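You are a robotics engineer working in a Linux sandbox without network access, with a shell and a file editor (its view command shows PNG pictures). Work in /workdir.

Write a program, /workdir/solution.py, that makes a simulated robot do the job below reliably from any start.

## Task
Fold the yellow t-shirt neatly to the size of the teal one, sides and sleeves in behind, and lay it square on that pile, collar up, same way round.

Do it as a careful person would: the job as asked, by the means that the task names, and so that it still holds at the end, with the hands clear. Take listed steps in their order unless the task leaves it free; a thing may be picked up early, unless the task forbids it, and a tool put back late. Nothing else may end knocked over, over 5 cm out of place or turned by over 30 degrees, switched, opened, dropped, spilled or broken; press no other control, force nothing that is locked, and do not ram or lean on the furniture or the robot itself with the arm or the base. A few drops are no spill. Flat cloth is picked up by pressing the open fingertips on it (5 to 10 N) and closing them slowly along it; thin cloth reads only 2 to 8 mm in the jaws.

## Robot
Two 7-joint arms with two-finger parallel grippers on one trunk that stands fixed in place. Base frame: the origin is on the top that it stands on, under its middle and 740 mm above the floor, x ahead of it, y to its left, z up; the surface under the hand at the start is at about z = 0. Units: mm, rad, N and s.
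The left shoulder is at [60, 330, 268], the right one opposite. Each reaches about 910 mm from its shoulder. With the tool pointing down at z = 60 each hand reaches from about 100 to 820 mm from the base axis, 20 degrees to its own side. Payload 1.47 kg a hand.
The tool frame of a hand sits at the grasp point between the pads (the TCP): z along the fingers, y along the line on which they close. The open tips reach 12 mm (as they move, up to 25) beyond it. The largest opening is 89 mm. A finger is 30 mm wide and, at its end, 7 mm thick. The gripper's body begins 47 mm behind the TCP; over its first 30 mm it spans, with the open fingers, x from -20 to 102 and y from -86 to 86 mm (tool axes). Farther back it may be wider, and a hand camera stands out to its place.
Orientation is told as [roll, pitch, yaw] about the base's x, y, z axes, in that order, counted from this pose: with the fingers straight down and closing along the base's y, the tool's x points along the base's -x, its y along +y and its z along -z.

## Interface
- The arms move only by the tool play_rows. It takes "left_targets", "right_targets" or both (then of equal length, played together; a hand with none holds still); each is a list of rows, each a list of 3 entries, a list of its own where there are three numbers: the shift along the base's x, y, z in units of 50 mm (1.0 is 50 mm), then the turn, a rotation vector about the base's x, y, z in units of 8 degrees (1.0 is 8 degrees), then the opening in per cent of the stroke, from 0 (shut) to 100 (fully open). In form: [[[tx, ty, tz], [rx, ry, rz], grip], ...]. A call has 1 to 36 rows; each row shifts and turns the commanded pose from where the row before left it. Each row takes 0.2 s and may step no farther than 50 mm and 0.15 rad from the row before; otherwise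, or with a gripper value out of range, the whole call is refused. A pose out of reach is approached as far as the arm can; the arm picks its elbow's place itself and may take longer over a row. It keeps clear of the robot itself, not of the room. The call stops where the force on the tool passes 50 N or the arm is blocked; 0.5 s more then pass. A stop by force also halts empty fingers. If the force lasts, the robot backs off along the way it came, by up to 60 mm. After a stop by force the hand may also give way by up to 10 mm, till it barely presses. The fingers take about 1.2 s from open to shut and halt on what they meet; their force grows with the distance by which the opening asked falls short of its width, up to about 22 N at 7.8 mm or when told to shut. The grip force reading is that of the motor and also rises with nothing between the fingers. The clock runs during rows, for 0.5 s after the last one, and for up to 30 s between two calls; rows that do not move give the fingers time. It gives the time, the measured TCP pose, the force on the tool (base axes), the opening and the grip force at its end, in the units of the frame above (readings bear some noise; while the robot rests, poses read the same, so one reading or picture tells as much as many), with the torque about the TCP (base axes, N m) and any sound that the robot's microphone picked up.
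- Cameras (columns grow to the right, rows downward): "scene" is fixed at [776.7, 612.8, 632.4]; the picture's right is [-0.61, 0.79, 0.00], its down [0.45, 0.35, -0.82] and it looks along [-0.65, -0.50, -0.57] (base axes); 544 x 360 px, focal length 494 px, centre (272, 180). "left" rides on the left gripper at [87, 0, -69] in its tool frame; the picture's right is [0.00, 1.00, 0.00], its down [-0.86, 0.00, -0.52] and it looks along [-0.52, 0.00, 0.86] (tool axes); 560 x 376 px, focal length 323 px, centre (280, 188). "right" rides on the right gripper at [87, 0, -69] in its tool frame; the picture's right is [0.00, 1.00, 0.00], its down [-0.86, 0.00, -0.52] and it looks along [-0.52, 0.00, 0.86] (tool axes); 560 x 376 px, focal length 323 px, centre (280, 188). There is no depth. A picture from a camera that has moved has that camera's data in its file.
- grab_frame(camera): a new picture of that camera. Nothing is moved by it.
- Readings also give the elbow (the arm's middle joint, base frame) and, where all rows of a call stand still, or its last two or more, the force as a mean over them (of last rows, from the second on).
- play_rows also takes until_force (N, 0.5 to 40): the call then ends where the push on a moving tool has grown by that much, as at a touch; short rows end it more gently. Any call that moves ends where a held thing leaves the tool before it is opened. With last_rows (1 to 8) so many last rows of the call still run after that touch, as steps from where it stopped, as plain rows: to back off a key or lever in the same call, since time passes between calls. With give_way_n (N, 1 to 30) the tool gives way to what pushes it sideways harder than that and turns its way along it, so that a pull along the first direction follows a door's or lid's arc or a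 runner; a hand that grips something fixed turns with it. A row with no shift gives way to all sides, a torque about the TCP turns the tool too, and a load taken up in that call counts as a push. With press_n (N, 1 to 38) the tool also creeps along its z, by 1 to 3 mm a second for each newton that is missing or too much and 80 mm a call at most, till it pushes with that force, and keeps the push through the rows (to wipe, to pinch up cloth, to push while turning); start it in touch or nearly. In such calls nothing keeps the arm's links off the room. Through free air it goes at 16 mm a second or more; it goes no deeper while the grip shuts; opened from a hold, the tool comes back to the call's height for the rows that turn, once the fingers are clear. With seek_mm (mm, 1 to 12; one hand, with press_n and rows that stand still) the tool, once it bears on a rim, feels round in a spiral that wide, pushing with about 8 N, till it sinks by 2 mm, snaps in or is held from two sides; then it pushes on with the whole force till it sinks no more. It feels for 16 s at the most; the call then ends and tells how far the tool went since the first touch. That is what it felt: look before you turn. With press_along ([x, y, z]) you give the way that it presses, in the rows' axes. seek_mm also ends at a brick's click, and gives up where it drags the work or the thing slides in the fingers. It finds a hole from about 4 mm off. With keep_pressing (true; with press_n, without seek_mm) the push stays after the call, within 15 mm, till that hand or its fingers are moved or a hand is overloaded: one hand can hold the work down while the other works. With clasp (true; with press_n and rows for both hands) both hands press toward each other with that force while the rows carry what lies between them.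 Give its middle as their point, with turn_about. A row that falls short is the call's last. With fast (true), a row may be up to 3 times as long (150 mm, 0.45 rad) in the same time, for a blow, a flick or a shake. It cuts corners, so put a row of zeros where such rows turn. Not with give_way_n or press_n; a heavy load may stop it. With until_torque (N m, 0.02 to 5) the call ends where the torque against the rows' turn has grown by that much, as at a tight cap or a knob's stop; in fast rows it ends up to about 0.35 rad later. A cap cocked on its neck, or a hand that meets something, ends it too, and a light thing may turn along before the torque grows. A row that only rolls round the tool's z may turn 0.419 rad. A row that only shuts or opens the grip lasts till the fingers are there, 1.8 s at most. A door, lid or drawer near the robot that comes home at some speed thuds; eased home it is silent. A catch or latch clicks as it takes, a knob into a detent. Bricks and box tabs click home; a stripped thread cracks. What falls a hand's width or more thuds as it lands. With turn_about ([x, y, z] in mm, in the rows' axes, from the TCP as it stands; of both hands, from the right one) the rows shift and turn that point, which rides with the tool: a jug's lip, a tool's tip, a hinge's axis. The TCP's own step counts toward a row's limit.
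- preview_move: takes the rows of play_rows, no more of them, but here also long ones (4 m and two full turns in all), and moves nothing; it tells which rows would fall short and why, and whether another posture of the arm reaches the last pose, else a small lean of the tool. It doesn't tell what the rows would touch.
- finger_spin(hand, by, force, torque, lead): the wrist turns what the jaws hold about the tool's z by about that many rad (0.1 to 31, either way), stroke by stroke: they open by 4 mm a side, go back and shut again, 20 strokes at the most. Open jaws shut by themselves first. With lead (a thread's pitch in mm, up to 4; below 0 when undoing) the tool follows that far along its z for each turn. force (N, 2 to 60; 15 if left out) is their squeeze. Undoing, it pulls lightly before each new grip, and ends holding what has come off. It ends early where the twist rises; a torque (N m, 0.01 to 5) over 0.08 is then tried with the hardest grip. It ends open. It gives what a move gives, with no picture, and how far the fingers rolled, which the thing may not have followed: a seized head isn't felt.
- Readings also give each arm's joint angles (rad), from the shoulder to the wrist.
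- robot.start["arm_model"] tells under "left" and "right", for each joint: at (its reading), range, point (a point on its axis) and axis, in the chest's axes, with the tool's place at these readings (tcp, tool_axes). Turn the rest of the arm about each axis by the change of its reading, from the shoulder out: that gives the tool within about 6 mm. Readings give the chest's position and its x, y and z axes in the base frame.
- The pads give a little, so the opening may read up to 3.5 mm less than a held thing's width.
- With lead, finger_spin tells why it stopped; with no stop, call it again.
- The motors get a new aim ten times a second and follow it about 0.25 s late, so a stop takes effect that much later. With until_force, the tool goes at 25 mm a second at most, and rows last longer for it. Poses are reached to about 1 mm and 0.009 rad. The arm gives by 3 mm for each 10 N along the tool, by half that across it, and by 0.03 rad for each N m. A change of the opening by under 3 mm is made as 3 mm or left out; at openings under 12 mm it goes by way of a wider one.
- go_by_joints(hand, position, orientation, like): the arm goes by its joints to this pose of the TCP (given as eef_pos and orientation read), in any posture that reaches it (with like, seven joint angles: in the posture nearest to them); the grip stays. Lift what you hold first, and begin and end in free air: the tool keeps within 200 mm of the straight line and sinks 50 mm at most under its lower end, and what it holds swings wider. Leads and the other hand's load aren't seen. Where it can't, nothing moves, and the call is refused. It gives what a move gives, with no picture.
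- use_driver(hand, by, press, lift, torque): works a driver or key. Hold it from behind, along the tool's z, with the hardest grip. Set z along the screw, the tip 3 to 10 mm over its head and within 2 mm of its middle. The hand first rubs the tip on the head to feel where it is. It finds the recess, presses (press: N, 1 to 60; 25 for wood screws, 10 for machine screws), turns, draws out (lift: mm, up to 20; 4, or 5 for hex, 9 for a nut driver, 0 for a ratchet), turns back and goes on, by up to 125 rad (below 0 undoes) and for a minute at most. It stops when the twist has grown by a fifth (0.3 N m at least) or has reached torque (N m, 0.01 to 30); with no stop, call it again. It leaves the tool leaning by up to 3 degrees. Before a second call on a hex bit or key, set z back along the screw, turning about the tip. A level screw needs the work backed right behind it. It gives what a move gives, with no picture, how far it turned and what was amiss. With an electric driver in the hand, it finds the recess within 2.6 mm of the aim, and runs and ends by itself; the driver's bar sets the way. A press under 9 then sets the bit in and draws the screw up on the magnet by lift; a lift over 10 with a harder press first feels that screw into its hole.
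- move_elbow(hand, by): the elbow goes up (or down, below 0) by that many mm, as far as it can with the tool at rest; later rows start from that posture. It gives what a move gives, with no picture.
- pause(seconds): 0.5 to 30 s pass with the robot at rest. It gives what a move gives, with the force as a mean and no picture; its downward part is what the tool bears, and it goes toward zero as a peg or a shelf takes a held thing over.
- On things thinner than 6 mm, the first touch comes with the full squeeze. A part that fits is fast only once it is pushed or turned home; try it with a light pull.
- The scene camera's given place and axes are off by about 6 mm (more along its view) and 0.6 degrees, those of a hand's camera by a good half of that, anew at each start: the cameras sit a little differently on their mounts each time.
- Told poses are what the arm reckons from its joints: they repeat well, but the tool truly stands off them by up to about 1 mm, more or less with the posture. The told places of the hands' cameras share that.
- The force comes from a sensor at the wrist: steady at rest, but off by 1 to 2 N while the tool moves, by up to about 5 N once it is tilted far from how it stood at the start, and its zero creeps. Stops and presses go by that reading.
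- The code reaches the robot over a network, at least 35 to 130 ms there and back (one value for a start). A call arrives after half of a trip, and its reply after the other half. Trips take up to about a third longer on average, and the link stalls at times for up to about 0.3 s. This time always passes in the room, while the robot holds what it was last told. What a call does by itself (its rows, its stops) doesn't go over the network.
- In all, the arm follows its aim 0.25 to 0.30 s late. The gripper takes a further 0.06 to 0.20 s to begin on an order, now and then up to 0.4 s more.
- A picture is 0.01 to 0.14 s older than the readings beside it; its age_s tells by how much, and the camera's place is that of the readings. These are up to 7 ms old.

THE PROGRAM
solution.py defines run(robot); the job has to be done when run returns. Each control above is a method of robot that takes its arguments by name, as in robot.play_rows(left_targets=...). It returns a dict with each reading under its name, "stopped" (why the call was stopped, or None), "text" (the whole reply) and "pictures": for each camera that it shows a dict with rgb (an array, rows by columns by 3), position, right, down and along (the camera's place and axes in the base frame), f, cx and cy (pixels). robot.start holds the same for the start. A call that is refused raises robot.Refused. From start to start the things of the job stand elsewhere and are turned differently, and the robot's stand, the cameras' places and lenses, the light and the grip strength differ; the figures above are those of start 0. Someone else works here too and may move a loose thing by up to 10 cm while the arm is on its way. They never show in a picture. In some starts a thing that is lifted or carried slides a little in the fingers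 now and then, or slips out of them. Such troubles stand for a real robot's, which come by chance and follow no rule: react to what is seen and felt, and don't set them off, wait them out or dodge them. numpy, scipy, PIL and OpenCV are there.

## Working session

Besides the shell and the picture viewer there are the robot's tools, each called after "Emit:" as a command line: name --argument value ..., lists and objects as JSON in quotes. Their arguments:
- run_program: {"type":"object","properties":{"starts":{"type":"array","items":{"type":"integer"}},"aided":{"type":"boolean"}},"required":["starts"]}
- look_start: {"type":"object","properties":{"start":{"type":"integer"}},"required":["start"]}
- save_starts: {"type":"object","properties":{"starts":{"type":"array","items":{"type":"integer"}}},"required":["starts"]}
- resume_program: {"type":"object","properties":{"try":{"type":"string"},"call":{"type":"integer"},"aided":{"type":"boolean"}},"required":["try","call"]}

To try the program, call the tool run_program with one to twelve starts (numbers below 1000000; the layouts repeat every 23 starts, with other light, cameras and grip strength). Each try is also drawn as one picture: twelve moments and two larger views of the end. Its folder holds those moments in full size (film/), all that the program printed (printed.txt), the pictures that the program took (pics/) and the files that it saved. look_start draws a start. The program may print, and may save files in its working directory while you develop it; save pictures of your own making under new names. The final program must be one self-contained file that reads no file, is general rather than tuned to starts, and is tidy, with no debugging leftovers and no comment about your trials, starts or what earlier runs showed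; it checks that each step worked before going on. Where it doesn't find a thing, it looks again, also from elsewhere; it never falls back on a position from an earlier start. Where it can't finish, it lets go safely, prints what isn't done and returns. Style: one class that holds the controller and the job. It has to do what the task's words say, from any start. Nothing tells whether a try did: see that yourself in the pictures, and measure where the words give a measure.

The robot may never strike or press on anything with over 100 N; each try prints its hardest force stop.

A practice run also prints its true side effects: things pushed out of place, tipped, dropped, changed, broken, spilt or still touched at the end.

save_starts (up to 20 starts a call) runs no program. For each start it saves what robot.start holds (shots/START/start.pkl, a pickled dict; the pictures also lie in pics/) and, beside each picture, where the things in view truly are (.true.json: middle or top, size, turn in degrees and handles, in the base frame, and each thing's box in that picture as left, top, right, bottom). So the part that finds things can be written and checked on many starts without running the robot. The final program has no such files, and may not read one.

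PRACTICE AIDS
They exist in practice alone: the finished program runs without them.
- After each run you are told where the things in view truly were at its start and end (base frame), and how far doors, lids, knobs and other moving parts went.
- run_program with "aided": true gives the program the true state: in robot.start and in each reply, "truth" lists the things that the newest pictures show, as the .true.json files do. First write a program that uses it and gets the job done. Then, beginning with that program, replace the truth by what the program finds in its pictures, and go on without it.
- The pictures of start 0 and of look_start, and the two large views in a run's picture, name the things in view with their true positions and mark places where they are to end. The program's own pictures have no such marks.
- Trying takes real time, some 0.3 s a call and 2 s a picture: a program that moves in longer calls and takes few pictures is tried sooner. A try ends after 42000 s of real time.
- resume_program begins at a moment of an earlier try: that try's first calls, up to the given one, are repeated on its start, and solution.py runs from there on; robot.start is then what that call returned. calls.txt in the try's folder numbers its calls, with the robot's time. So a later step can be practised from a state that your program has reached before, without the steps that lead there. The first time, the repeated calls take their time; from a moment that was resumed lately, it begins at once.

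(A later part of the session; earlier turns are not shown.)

```bash
cd /workdir; sed -n 1130,1460p main.py
```

```text
        places = [frame.origin for frame in frames]
        if self.stacked:
            way, contact, doubt = self.pusher(shift, angle)
            places = [frames[0].world(contact - 45 * way)] + [frame.world(contact - 15 * way) for frame in frames]
            wrists = [frame.world(contact - 130 * way) for frame in frames]
            cost = cost + caution * np.minimum(doubt, 150) * (1 + np.abs(shift) / 150)
            cost += short(np.min([self.off_feet(z) for z in places + wrists], axis=0), 60)
            cost = cost + [0.15 * short(np.min([self.reach(hand, z) for z in wrists], axis=0)) for hand in HANDS]
        reach = np.array([np.min([self.reach(hand, z, 720 if self.stacked else 740) for z in places], axis=0) for hand in HANDS])
        return cost + 0.5 * short(reach, 10) + 3 * short(reach, -25)

    def plan_legs(self, room, goal):
        """Cost of the best way of one or two legs to a goal for the pile, and a few first legs with their hands."""
        way, length, slant, bend = (a.ravel() for a in np.meshgrid(1j ** np.arange(4), np.geomspace(12, 600, 26), *[np.linspace(-1, 1, 9)] * 2))
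        if self.stacked:
            vias = self.pile.advanced(way * length * (1 + 0.36j * slant), bend * length / 260)
        else:
            vias = self.pile.advanced(way * length * np.exp(0.7j * slant), 2.4 * bend)
        vias = Frame(np.r_[goal.origin, vias.origin], np.r_[goal.turn, vias.turn])
        rest = np.minimum(0.8 * self.leg_cost(room, vias, goal, 0.5).min(axis=0) + 2, 0.6 * vias.off(goal))
        cost = self.leg_cost(room, self.pile, vias, 2.0) + rest + 100 * (rest > 25) * (vias.off(self.pile) < 60)
        legs = sorted((cost[h, k], h, k) for h in range(2) for k in best_few(cost[h], vias, 8))
        return cost.min(), [(HANDS[h], vias.pick(k)) for _, h, k in legs[:12]]

    def drag_pile(self, hand, frames):
        """Press on the pile and lead it through some frames; False if the arm cannot."""
        outs = frames.origin - self.base[hand]
        far = np.abs(outs).argmax()
        places = frames.world(-unit(outs[far]) / frames.turn[far] * np.clip(abs(outs[far]) - 690, 0, 35))
        bearings = np.unwrap(self.bearing(hand, places))
        twists = np.unwrap(np.angle(frames.turn)) - bearings
        path = [Pose(at, PILE_TOP - 12, yaw, 0j, STROKE) for at, yaw in zip(places, bearings + twists - (twists.max() + twists.min()) / 2)]
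        flight = self.approach({hand: path[0]._replace(height=HOVER + 15)}, {hand: path})
        if flight is None:
            return False
        self.move(flight)
        self.move({hand: [Pose(height=PILE_TOP - 8, lean=0j)]}, step=25.0)
        self.press([hand], self.SLIDE_PRESS)
        if self.pose(hand).height < PILE_TOP / 3:
            raise Hitch("the pile is not where it was")
        self.move({hand: [p._replace(height=None) for p in path[1:]]}, step=30.0, dwell=1, press_n=self.SLIDE_PRESS)
        self.move({hand: [Pose(height=HOVER + 25)]})
        return True

    def push_paths(self, hand, frames, way, contact, slack):
        """Ways for two leaning fingertips to come up to the foot of the pile, follow it through some frames and leave."""
        frames = frames.pick([0, *range(len(frames.origin)), -1])
        backs = np.r_[34, np.full(len(frames.origin) - 2, slack), 28]
        for lean, camera in ((0.42, -1), (0.45, 1), (0.22, -1), (0.3, 1), (0.0, -1)):
            places = frames.world(contact - way * (backs + 14 - 42 * lean))
            yaws = np.unwrap(np.angle(camera * way * frames.turn))
            yaws += nearest(yaws.mean(), self.bearing(hand, places).mean()) - yaws.mean()
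            path = [Pose(at, 4 - 15 * lean, yaw, lean * way * turn, STROKE) for at, yaw, turn in zip(places, yaws, frames.turn)]
            outs = places - self.base[hand]
            most = np.interp(np.abs(outs), (200, 280, 470, 720), (0, 0.28, 0.28, 0.7))
            if (along(lean * way * frames.turn, unit(outs)) < most).all() and np.abs(yaws - self.bearing(hand, places)).max() < 2.95:
                yield path + [path[-1]._replace(height=HOVER + 35)]

    def push_pile(self, frames, pushers, slack=0.0):
        """Push the pile through some frames, each hand the way and at the place given; False if the arms cannot."""
        for choice in itertools.product(*(self.push_paths(h, frames, *pusher, slack) for h, pusher in pushers.items())):
            paths = dict(zip(pushers, choice))
            flight = self.approach({h: path[0]._replace(height=HOVER + 35) for h, path in paths.items()}, paths)
            if flight:
                self.move(flight)
                self.move(paths, step=28.0)
                return True
        return False

    def slide(self, shift, angle, hand=None, pushers=None):
        """Move the pile by a steady motion and measure it afresh; False if the arms cannot."""
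        shares = np.linspace(0, 1, int(abs(shift) / 55 + abs(angle) / 0.26) + 2)
        frames, self.touched = self.pile.advanced(shift * shares, angle * shares), True
        self.park()
        if pushers:
            done = self.push_pile(frames, pushers, 3.0)
        elif self.stacked:
            done = self.push_pile(frames, {hand: self.pusher(shift, angle)[:2]})
        else:
            done = self.drag_pile(hand, frames)
        if done:
            self.pile = frames.pick(-1)
            self.find_pile(self.pile.origin)
        return done

    def move_pile(self, goal, good_enough):
        """Slide the pile towards a goal, looking after each leg, until it lies well enough."""
        for _ in range(8):
            if good_enough() or not any(self.slide(*self.pile.motion_to(via), hand) for hand, via in self.plan_legs(self.pile_room(), goal)[1]):
                break

    def place_pile(self, cost_of, spare):
        """Slide the pile to where it is of most use, unless it lies nearly as well as that."""
        if cost_of(self.pile) <= spare:
            return
        room, places, anchor = self.pile_room(), self.placements(20, 800), self.pile if self.stacked else self.home
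        places = places.pick(self.pile_margin(room, places) > 14)
        cost = cost_of(places) + 0.03 * np.abs(places.origin - anchor.origin) + 14 * np.abs(np.angle(places.turn / anchor.turn))
        cost += 0.5 * short(self.pile_margin(room, places), 30)
        if cost_of(self.pile) > cost_of(places.pick(cost.argmin())) + spare:
            goal = places.pick(min(best_few(cost, places, 4), key=lambda k: cost[k] + self.plan_legs(room, places.pick(k))[0]))
            self.move_pile(goal, lambda: cost_of(self.pile) < cost_of(goal) + spare)

    def spinning_cost(self, pile):
        """How badly a pile would lie for being turned between both hands."""
        return sum(short(70 - np.abs(np.abs(pile.origin - base) - 495)) for base in self.base.values()) + \
            2 * short(self.on_table(pile.origin), 135) + short(self.off_feet(pile.origin), 250)

    def spin_pile(self, angle):
        """Turn the loaded pile on the spot between both hands, by as much of an angle as they can; False if by none."""
        for part in np.arange(angle + 0.08 * np.sign(angle), 0.3 * np.sign(angle), -0.25 * np.sign(angle)):
            frames, options = self.pile.advanced(0j, np.linspace(0, part, 7)), []
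            for way in 1j ** np.arange(4):
                contact = -way * complex(abs(along(self.size, way)) / 2, np.sign(angle) * (abs(across(self.size, way)) / 2 - 95))
                options.append((self.apart(frames.world(1.1 * contact), frames.world(-1.1 * contact)).min(), way, contact))
            margin, way, contact = max(options, key=lambda option: option[0])
            if margin > 0 and self.slide(0j, part, pushers={"left": (way, contact), "right": (-way, -contact)}):
                return True
        return False

    def bring_home(self):
        """Put the pile back where it stood, the way round it stood."""
        for spare in (30, 30, 5, 5) * self.stacked:
            if abs(self.pile.turn - self.home.turn) > 0.5:
                self.place_pile(self.spinning_cost, spare)
                self.spin_pile(np.angle(self.home.turn / self.pile.turn))
        self.move_pile(self.home, lambda: self.pile.off(self.home) < 28)
        if not self.at_home():
            raise Hitch("the pile is not back in its place")

    def at_home(self):
        return abs(self.pile.origin - self.home.origin) < 30 and abs(self.pile.turn - self.home.turn) < 0.35

    def parking_cost(self, pile):
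        """How much a pile would be in the way of spreading the shirt."""
        zone = (np.arange(120, 701, 58)[:, None] + 1j * np.arange(-360, 361, 60)).ravel()
        zone = zone[(self.on_table(zone) > 0) & (np.abs(zone - 250) < 470)]
        return sum(0.2 * short(np.abs(z - pile.origin), 210) for z in zone)

    def packet_grasps(self):
        """The grasps at the two corners of one end of the folded shirt, and the length that hangs from them."""
        frame, end, (depth, gap) = self.frame, self.END, self.PACKET_GRASP
        w = frame.local(self.view.rim)
        sides = np.array([self.outermost(side, 70, 190).real for side in (1, -1)])
        places = sides - self.INSET * np.array([1, -1])
        edges = [(end * w[np.abs(w.real - u) < 12].imag).max() for u in places]
        inset = min(edges) - depth
        grasps = [Grasp(frame.world(u + 1j * end * edge), end * 1j * frame.turn, edge - inset, min(gap - depth + edge - inset, 86))
                  for u, edge in zip(places, edges)]
        crease = w[np.abs(w.real - sides.mean()) < 40].imag.max()
        ends = w.imag.min() if self.on_table(frame.origin) > 0 else crease - self.size.imag, crease
        return grasps, inset + FINGER - end * ends[end < 0], ends[1] - ends[0]

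    def landing(self, pile, grasps, hang, length):
        """The way the hands go as they lay the folded shirt on a pile, and where each of them starts and ends."""
        way, line = self.END * 1j * pile.turn, (self.jaw(grasps[0]) - self.jaw(grasps[1])) * -pile.turn / self.frame.turn
        ends = [pile.origin + way * (hang - length / 2 + self.OVERSHOOT) + side * line / 2 for side in (1, -1)]
        return way, [end - way * (hang + self.DRAG) for end in ends], ends

    def stacking_cost(self, pile):
        """How badly a pile would lie for taking the folded shirt."""
        grasps, hang, length = self.packet_grasps()
        now, swing = [self.jaw(g) for g in grasps], np.angle(-pile.turn / self.frame.turn)
        _, starts, ends = self.landing(pile, grasps, hang, length)
        order = 1 if self.by_both(*now) > self.by_both(*now[::-1]) else -1
        cost = 3 * np.abs(swing) + 100 * short(self.SWING - np.abs(swing)) + 0.02 * np.abs(np.mean(starts, axis=0) - np.mean(now))
        for (left, right), far in ((starts[::order], 680), (ends[::order], 690)):
            cost += 2 * (pinch_cost(self.reach("left", left, far)) + pinch_cost(self.reach("right", right, far))) + self.abreast_cost(left, right)
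        cost += (np.abs(pile.turn - self.home.turn) > 0.5) * (6 + np.minimum(0.1 * self.spinning_cost(pile), 12))
        return cost + sum(3 * short(np.abs(g.edge + 25 * g.out - pile.origin), 170) for g in grasps)

    def plan_stack(self):
        """A plan to lift the folded shirt by two corners and lay it on the pile the other way up, or None."""
        pair, hang, length = self.packet_grasps()
        way, starts, ends = self.landing(self.pile, pair, hang, length)
        out, now, top = pair[0].out, [self.jaw(g) for g in pair], PILE_TOP + hang
        for order in sorted((1, -1), key=lambda order: -self.by_both(*now[::order])):
            paths, closings, peeled = {}, {}, np.array(now) - out * self.PEEL
            middle, line = peeled.mean(), (now[0] - now[1]) / 2
            for hand, k in zip(HANDS, (0, 1)[::order]):
                turns = np.exp(1j * np.angle(way / -out) * np.array([0.5, 1]))
                aloft = [middle + (np.mean(starts) - middle) * share + (1 - 2 * k) * line * turn for share, turn in zip((0.5, 1), turns)]
                paths[hand] = [Pose(now[k] - out * 12, 60.0), Pose(peeled[k], hang - 10), Pose(aloft[0], top + 25), Pose(aloft[1], top + 25),
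                               Pose(starts[k] + way * 8, top - 5), Pose(ends[k] - way * (30 + self.DRAG), PILE_TOP + self.DROP + 50),
                               Pose(ends[k] - way * 8, PILE_TOP + self.DROP + 12), Pose(ends[k], PILE_TOP + self.DROP)]
                if self.LEAN:
                    paths[hand][5:] = [p._replace(lean=-way * self.LEAN * s) for p, s in zip(paths[hand][5:], (0.7, 1, 1))]
                closings[hand] = [out, out, out * turns[0]] + [way] * 5
            plan = self.plan_take(dict(zip(HANDS, pair[::order])), paths, closings, tilt=self.TILT)
            if plan:
                return plan
        return None

    def stack(self):
        """Bring the pile to where both hands reach it, if it is not there, and lay the folded shirt on it."""
        for spare in (25, 5):
            self.place_pile(self.stacking_cost, spare)
            self.park()
            plan = self.plan_stack()
            if plan:
                break
        else:
            raise Hitch("the pile cannot be reached")
        self.take(plan, 22.0, self.PACKET_TRUST)
        self.move({h: path[:4] for h, path in plan.carry.items()}, step=35.0, dwell=3)
        self.move({h: path[4:] for h, path in plan.carry.items()}, step=25.0)
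        self.stacked, self.seat, self.spot = True, None, self.pile.origin
        self.release({h: self.END * 1j * self.pile.turn * (g.depth + 10) * self.PACKET_WIPE for h, g in plan.grasps.items()})

    # ------------------------------------------------------------------ the job

    def shape(self, folds):
        """Outline of the shirt after the given folds: 1 and -1 for its sides, 0 for its lower half."""
        edge = self.size.real / 2
        folded = np.r_[HALF[:3], edge + 27j, edge + 1j * (self.size.imag if 0 in folds else HEM.imag)]
        right, left = (folded if side in folds else HALF for side in (1, -1))
        return np.r_[right, -left[:0:-1].conj()]

    def match(self, guess, folds):
        """Fit the outline due after the given folds to the shirt; gives the worst misfit and the frame.

        Sleeves that are still to be folded and the very corners of the hem may lie as they like.
        """
        shape, rim = self.shape(folds), self.view.rim
        rim, due = rim[self.on_table(rim) > 6], trace(shape, 4.0)
        middle = guess.world(shape.mean()) + GRID[self.view.cloth].mean() - GRID[paint(guess.world(shape))].mean()

        def counts(frame, z):
            w = frame.local(z)
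            free = (np.abs(w.real) > 145) & (np.abs(w.imag - 115) < 115) & (np.abs(w.real) < 270) & ~np.isin(np.sign(w.real), folds)
            return z[~free & (np.abs(np.abs(w.real) + 1j * w.imag - HEM) > 25) & (self.on_table(z) > 14)]

        fits = []
        for turn in guess.turn * np.exp(1j * np.array([0, -0.3, 0.3])):
            frame = register(rim, shape, Frame(middle - turn * shape.mean(), turn), (40, 30, 20, 16, 14, 14))[0]
            pairs = (counts(frame, frame.world(due)), rim), (counts(frame, rim), frame.world(due))
            fits.append((max(cKDTree(xy(b)).query(xy(a))[0].max() for a, b in pairs), frame))
        return min(fits, key=lambda fit: fit[0])

    def note(self, what, **facts):
        pass

    def flaw(self, top):
        """By how much the shirt on the pile misses the pile's edges or size, or its print the middle."""
        w, half = xy(self.pile.local(top.rim)), xy(self.size) / 2
        low, high = w.min(axis=0) + half, w.max(axis=0) - half
        printed = self.pile.local(top.printed.mean())
        self.note("pile", low=low, high=high, printed=printed, size=top.size, turn=np.degrees(np.angle(top.frame.turn / self.pile.turn)),
                  fill=paint(top.rim).sum() * CELL ** 2 / top.size.real / top.size.imag, frame=self.pile)
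        return max(np.abs([low, high, high - low]).max(), abs(printed.real), 30 - printed.imag)

    def finish(self):
        """Check the shirt on the pile and take the pile back to its place; False if the shirt has to be folded anew."""
        if self.seat is None:
            top = self.top_shirt(self.pile.origin)
            self.neat = top is not None and self.flaw(top) < self.FLAW
            if top is None or not self.neat and self.refolds < self.REFOLDS:
                self.stacked, self.folds, self.refolds = False, [], self.refolds + 1
                return False
            self.seat = top.frame.motion_to(self.pile)
        else:
            self.find_pile(self.pile.origin)
        self.bring_home()
        return True

    def inspect(self):
        """Look where the pile and the shirt are and which folds the shirt has."""
        if self.spot is None:
            self.survey()
        self.track_pile()
        view = self.look(self.spot, 3.0 + len(self.folds) ** 2 + PILE_TOP * (self.off_pile(self.spot) < 0))
        if view.rim is None:
            self.spot = None
            raise Hitch("the shirt is not where it was")
        self.spot = GRID[view.cloth].mean()
        self.park()
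        if self.folds:
            fits = [(*self.match(self.frame, folds), folds) for folds in (self.folds, self.folds[:-1])]
            misfit, self.frame, self.folds = min(fits, key=lambda fit: fit[0])
            self.note("fold", folds=self.folds, misfit=misfit, frame=self.frame, box=np.ptp(xy(self.frame.local(view.rim)), axis=0))
            if misfit > self.MISFIT or self.hitches > 2:
                self.folds, self.unfit = [], self.unfit + [self.frame] * (self.hitches > 2)

    def step(self):
        """Do the next thing that the shirt needs; True once it is on the pile and the pile in its place."""
        if self.stacked:
            return self.finish()
        self.inspect()
        if not self.folds and self.off_pile(GRID[self.view.cloth]).min() > -25:
            before = self.pile
            self.place_pile(self.parking_cost, 20)
            if self.pile.off(before) > 15:
                self.look(self.spot)
                self.park()
        if not (self.folds or self.spread()):
            return False
        if 0 in self.folds:
            self.stack()
        elif len(self.folds) == 2:
            self.folds.append(0)
            self.fold_half()
        else:
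            self.folds.append(-self.folds[0] if self.folds else 1)
            self.fold_side(self.folds[-1])
        return False

    def run(self):
        for _ in range(self.STEPS):
            try:
                done, self.hitches = self.step(), 0
                if done:
                    self.park()
                    print("The yellow shirt lies folded on the pile." if self.neat else "Not done: the yellow shirt is on the pile, but not neatly.")
                    return
            except Hitch as hitch:
                print(f"Trying again: {hitch}.")
                self.note("hitch " + str(hitch))
                self.hitches += 1
                self.let_go()
        with contextlib.suppress(Hitch):
            if self.pile and not self.stacked:
                self.bring_home()
        self.let_go()
        print("Not done: the pile is not back in its place." if self.stacked else "Not done: the yellow shirt does not lie folded on the pile.")


def run(robot):
    ShirtFolder(robot).run()
```

```bash
cd /workdir; cat devtail.py; cat mk.py; cat mi.sh; cat sim/ideal.py
```

```text
# ---------------------------------------------------------------- development only
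import os, sys, time, traceback
VARIANT = {}


class Spy:
    q = {}
    teal = None

    def __init__(self, robot, log):
        self.robot, self.log, self.start, self.Refused, self.t0, self.truth, self.n = robot, log, robot.start, robot.Refused, time.time(), None, 0

    def __getattr__(self, name):
        def call(**kw):
            self.n += 1
            who = "/".join(f.name for f in traceback.extract_stack()[-7:-1] if f.name not in ("run", "play", "move", "<module>", "_one", "<dictcomp>", "<listcomp>"))[-50:]
            try:
                r = getattr(self.robot, name)(**kw)
            except self.Refused as e:
                self.log(f"  #{self.n} {name} {who} REFUSED {e}")
                raise
            for t in r.get("truth") or []:
                if "yellow" in t["name"]:
                    self.truth = {k: v for k, v in t.items() if k not in ("box", "name")}
                elif "teal" in t["name"]:
                    self.teal = (t["centre"], t["yaw"])
            if name == "go_by_joints":
                self.log(f"  #{self.n} [{time.time() - self.t0:.0f}|{r['time']:.1f}] joints {kw['hand']} {np.round(self.q.get(kw['hand'], 0), 1).tolist()} -> {np.round(r[kw['hand'] + '_joint angles'], 1).tolist()} {r['stopped']}")
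            elif name == "preview_move":
                if "fall short" in r["text"]:
                    self.log(f"  #{self.n} preview {who}: {r['text'][:200]}")
            elif name != "grab_frame":
                rows = len(kw.get("left_targets") or kw.get("right_targets") or [])
                hands = [h for h in HANDS if h + "_targets" in kw]
                self.log(f"  #{self.n} [{time.time() - self.t0:.0f}|{r['time']:.1f}] {who} n={rows} " + " ".join(
                    f"{h[0].upper()}{np.round(r[h + '_eef_pos']).astype(int).tolist()} F{np.round(r[h + '_contact_force']).astype(int).tolist()} w{r[h + '_gripper_width']}/{r[h + '_grasp_force']:.0f}" for h in hands)
                    + (" STOP " + r["stopped"][:110] if r["stopped"] else ""))
            self.q = {h: r.get(h + '_joint angles', 0) for h in HANDS} if 'left_joint angles' in r else self.q
            return r
        return call


class Dev(ShirtFolder):
    count = 0
    CAP = 12500
    shots = []

    def picture(self, hand, level=0.0):
        self.last = super().picture(hand, level)
        return self.last

    def interpret(self, pictures):
        view = super().interpret(pictures)
        self.shots = [(v, p) for v, p in self.shots if v is self.view] + [(view, pictures)]
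        return view

    def snap(self, tag):
        shot = self.robot.grab_frame(camera="scene")["pictures"]["scene"]
        cv2.imwrite(f"scene{self.robot.n:03d}_{tag}.jpg", np.asarray(shot["rgb"], np.uint8)[..., ::-1], [1, 92])

    def move(self, paths, *a, **k):
        if time.time() - self.robot.t0 > self.CAP:
            raise TimeoutError
        n = len(next(iter(paths.values())))
        part = 2 if self.holding and 0 in self.folds and getattr(self, "carrying", False) else n
        for i in range(0, n, part):
            super().move({h: p[i:i + part] for h, p in paths.items()}, *a, **(k if i + part >= n else {**k, "dwell": 0}))
            if self.holding:
                self.snap("held")

    def release(self, tabs):
        super().release(tabs)
        self.snap("free")

    def stack(self):
        self.carrying = True
        super().stack()
        self.carrying = False

    def plan_legs(self, room, goal):
        t = time.time()
        cost, legs = super().plan_legs(room, goal)
        show = lambda f: f"{np.round(f.origin)}/{np.degrees(np.angle(-f.turn)):.0f}"
        self.log(f"  legs {show(self.pile)} -> {show(goal)} cost {cost:.0f} via {legs[0][0]} {show(legs[0][1])} {time.time() - t:.1f}s")
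        return cost, legs

    def sight(self, hand, spot, level):
        return super().sight(hand, spot, level)

    def find_pile(self, at):
        super().find_pile(at)
        self.log(f"  pile {np.round(self.pile.origin)} yaw {np.degrees(np.angle(-self.pile.turn)):.0f} size {np.round(self.size)} true {self.robot.teal}")

    def survey(self):
        super().survey()
        self.log(f"  edges {[(round(np.degrees(np.angle(n))), float(d)) for n, d in self.edges]}")

    def top_shirt(self, at):
        top = super().top_shirt(at)
        if self.stacked:
            self.view = self.shots[-1][0]
            t = self.robot.truth
            if t and self.robot.teal:
                f = Frame(complex(*self.robot.teal[0][:2]), -np.exp(1j * np.radians(self.robot.teal[1])))
                L = lambda p: complex(np.round(f.local(complex(*p[:2]))))
                self.log("TRUTH corners", [L(p) for p in t["corners"]], "own", [(L(p), p[2]) for p in t["own_corners"]], "neck", L(t["neck"]), t["neck"][2], "top", t["top_z"], "open", t["lies_open"])
        return top

    def take(self, plan, *a):
        errors = super().take(plan, *a)
        self.log("  took", {h: (complex(np.round(errors[h] / g.out)), round(abs(g.edge - self.base[h])), round(float(g.depth))) for h, g in plan.grasps.items()})
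        return errors

    def push_pile(self, *a):
        done = super().push_pile(*a)
        self.log('  push', done, list(a[1]), np.round(a[0].origin[[0, -1]]), np.round(np.degrees(np.angle(-a[0].turn[[0, -1]]))))
        if done:
            self.snap("pushed")
        return done

    def lay_out(self, p, *a):
        self.log(f"  plan span {p.span:.0f} cost {p.cost:.0f} at {p.frame.origin} way {np.degrees(np.angle(1j * p.frame.turn)):.0f} side {p.side} swap {p.swap}")
        return super().lay_out(p, *a)

    def note(self, what, **facts):
        self.count += 1
        frame = facts.pop("frame", None)
        self.log(f"NOTE {self.count} {what} " + " ".join(f"{k}={np.round(np.array(v) * 1.0, 2).tolist() if v is not None and not isinstance(v, str) else v}" for k, v in facts.items())
                 + (f" at {np.round(frame.origin)} {np.degrees(np.angle(1j * frame.turn)):.0f}" if frame else "") + (f"\n  truth {self.robot.truth}" if self.robot.truth else ""))
        view = self.view
        if view is None or view.rim is None:
            return
        self.pictures = next(p for v, p in self.shots if v is view)
        im = (sum(p[0] * p[1][..., None] for p in self.pictures) / np.maximum(sum(1 * p[1] for p in self.pictures), 1)[..., None]).clip(0, 255).astype(np.uint8)
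        np.savez_compressed(f"view{self.count:02d}.npz", rgb=im * morph(view.cloth, cv2.MORPH_DILATE, 80)[..., None], seen=view.seen, cloth=view.cloth, ink=view.ink, rim=view.rim, ends=np.array(facts.get("ends") or []),
                            edges=np.array(self.edges), pile=np.array([*self.pile, self.size]))
        r, c = cells(view.rim.mean())
        im = cv2.resize(im, None, fx=2, fy=2, interpolation=cv2.INTER_CUBIC)
        def dots(z, colour, size=0):
            for i, j in zip(*cells(z)):
                cv2.circle(im, (2 * int(j), 2 * int(i)), size, colour, -1)
        dots(view.rim, (255, 255, 255))
        if frame and what != "pile":
            dots(frame.world(trace(PATTERN, 8.0)), (0, 0, 255), 1)
        if facts.get("ends"):
            dots(np.array(facts["ends"]), (255, 0, 255), 4)
        im = np.pad(im, ((320, 320), (320, 320), (0, 0)))[2 * r:2 * r + 640, 2 * c:2 * c + 640].copy()
        cv2.putText(im, f"{self.count} {what} {facts.get('score', 0):.0f}", (5, 25), 0, 0.9, (255, 0, 0), 2)
        cv2.imwrite(f"note{self.count:02d}.png", im[..., ::-1])


def run(robot):
    file = open("log.txt", "w")
    log = lambda *a: print(*a, file=file, flush=True)
    job = Dev(Spy(robot, log))
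    job.log = log
    start = int(os.getcwd().split("start")[-1].split("_")[0])
    for k, v in VARIANT.get(start, VARIANT.get("all", {})).items():
        setattr(job, k, v)
        log("variant", k, v)
    try:
        job.run()
    except Exception as e:
        log(traceback.format_exc())
        job.note("end")
        print("EXC", repr(e)[:100])
def make(V, tail=''):
    s=open('main.py').read()+open('devtail.py').read().replace("VARIANT = {}","VARIANT = "+repr(V))+(open(tail).read() if tail else '')
    compile(s,'solution.py','exec'); open('solution.py','w').write(s)
#!/bin/bash
export OMP_NUM_THREADS=1 OPENBLAS_NUM_THREADS=1
cat /workdir/main.py /workdir/devtail.py > /workdir/dev.py; cd /workdir/sim && python3 ideal.py "$@" 2>&1 | cut -c1-${W:-300}
"""Mock without cloth physics: each pick-and-place gives its ideal result. Tests planning and job logic only."""
import mock, numpy as np, sys, cv2
from mock import HANDS
Base = mock.Mock
class Ideal(Base):
    miss = 0.0
    def __init__(s, *a, miss=0.0, noise=1.0, **k):
        s.grip = {}; s.top = 0; s.loaded = False; s.miss = miss; s.noise = noise; s.ops = ''; s.real = 0
        Base.__init__(s, *a, **k); s.c.step = lambda: None; s.awake = 0
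        c = s.c; s.Z = c.X[:, 0] + 1j * c.X[:, 1]; s.H = c.X[:, 2].copy(); s.M = c.uv[:, 0] + 1j * c.uv[:, 1]; c.X[:, :2] += 1e5
    def under(s, h, tip): return []
    def tip(s, h): t = s.p[h] + s.R[h][:, 2] * 24; return complex(*t[:2]), t[2]
    def tick(s, kw):
        old = (complex(*s.pile), s.pyaw); w0 = dict(s.w); stop = Base.tick(s, kw); s.awake = 0
        if s.loaded: s.Z = (s.Z - old[0]) * np.exp(1j * (s.pyaw - old[1])) + complex(*s.pile)
        elif old[0] != complex(*s.pile) and 'bump' not in s.warn:
            d = (s.Z - complex(*s.pile)) / np.exp(1j * s.pyaw)
            if ((abs(d.real) < 88) & (abs(d.imag) < 108)).any(): s.warn.append('bump')
        for h in HANDS:
            at, z = s.tip(h)
            if h not in s.grip and kw.get('press_n') and w0[h] > 0 == s.w[h] and np.abs(s.Z - at).min() < 18 and s.rng.random() >= s.miss:
                near = np.nonzero(np.abs(s.Z - at) < 45)[0]; k = near[np.argmax(np.abs(s.M[near] - 230j))]
                s.grip[h] = (at, k); s.top = 0; s.path = []
        if s.grip:
            s.top = max([s.top] + [s.tip(h)[1] for h in s.grip]); s.path.append(np.mean([s.tip(h)[0] for h in s.grip]))
            if len(s.grip) == 2 and s.top > 330:
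                (a, i), (b, j) = s.grip['left'], s.grip['right']; d = s.p['left'] - s.p['right']
                F = max(np.linalg.norm(d) - abs(s.M[i] - s.M[j]) + 45, 0) * .35; d /= np.linalg.norm(d); s.force['left'] -= d * F; s.force['right'] += d * F
            if any(s.g[h] > 10 for h in s.grip): s.settle(); s.grip = {}
        return stop
    def settle(s):
        n = lambda k: k * s.noise * complex(*s.rng.normal(0, 1, 2))
        a = np.array([g[0] for g in s.grip.values()]); K = [g[1] for g in s.grip.values()]; b = np.array([s.tip(h)[0] for h in s.grip])
        if s.top < 45: s.ops += 'x'; return
        P = np.array(s.path); far = np.nonzero(np.abs(P - P[-1]) > 60)[0]; way = P[-1] - P[far[-1]] if len(far) else 1; way /= abs(way); s.loaded = False
        if s.top < 190:
            s.ops += 'f'; m = (a + b) / 2; out = (a - b).mean(); line = m[1] - m[0] if len(m) == 2 else 1j * out; line /= abs(line); line *= -np.sign((out / line).imag) * -1
            w = (s.Z - m[0] - n(3)) / line; k = w.imag > 0; t = s.H.max(); s.Z = np.where(k, s.Z - 2j * w.imag * line, s.Z); s.H = np.where(k, 2 * t + 2 - s.H, s.H); s.H = 2 + (s.H - 2) * min(1, 20 / s.H.max())
        elif len(K) == 2 and s.top < 330:
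            s.ops += 'S'; w = (s.Z - a.mean()) / (a[0] - a[1]) * abs(a[0] - a[1]); s.Z = b.mean() + n(3) + w.conj() * (b[0] - b[1]) / abs(b[0] - b[1]); s.H = 44 + s.H.max() - s.H; s.loaded = True
        elif len(K) == 1:
            s.ops += 'd'; ax = s.M[K[0]] - s.M.mean(); w = (s.M - s.M[K[0]]) / (ax / abs(ax)); w = -np.abs(w) * .95 + 1j * w.imag * .33 * s.rng.choice([-1, 1])
            s.Z = b[0] + way * (w + 22); s.H = 4 + s.rng.uniform(0, 8, len(w))
        else:
            s.ops += 'L'; m = s.M[K]; w = (s.M - m.mean()) / (m[0] - m[1]) * abs(m[0] - m[1]); line = (b[0] - b[1]) / abs(b[0] - b[1]); fwd = np.sign((way / line).imag)
            v = w.imag * np.sign(w.imag.mean()); over = (v < 0) * s.rng.choice([-1, 1]) * 2.5
            s.Z = b.mean() + line * (w.real - 1j * fwd * (np.abs(v) - 15)) * np.exp(.02j * n(1).real) + n(4); s.H = 5 + over
    def reply(s, stop):
        r = Base.reply(s, stop)
        for h in s.grip: r[h + '_gripper_width'] = 3.0
        return r
    def shown(s, f, *a):
        c = s.c; c.X[:, 0], c.X[:, 1], c.X[:, 2] = s.Z.real, s.Z.imag, s.H
        try: return f(s, *a)
        finally: c.X[:, :2] += 1e5
    def render(s, *a): return s.shown(Base.render, *a)
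    def verdict(s):
        ok, v = s.shown(Base.verdict); v['ops'] = s.ops; s.warn = [w for w in s.warn if w != 'joints']; return ok, v
mock.Mock = Ideal
if __name__ == '__main__':
    from multiprocessing import Pool
    cv2.setNumThreads(1); kw = eval('dict(' + (sys.argv[2] if len(sys.argv) > 2 else '') + ')'); kw['film'] = False
    with Pool(2) as p:
        for line in p.imap_unordered(mock._one, [(s, kw) for s in eval(sys.argv[1])]): print(line, flush=True)
```

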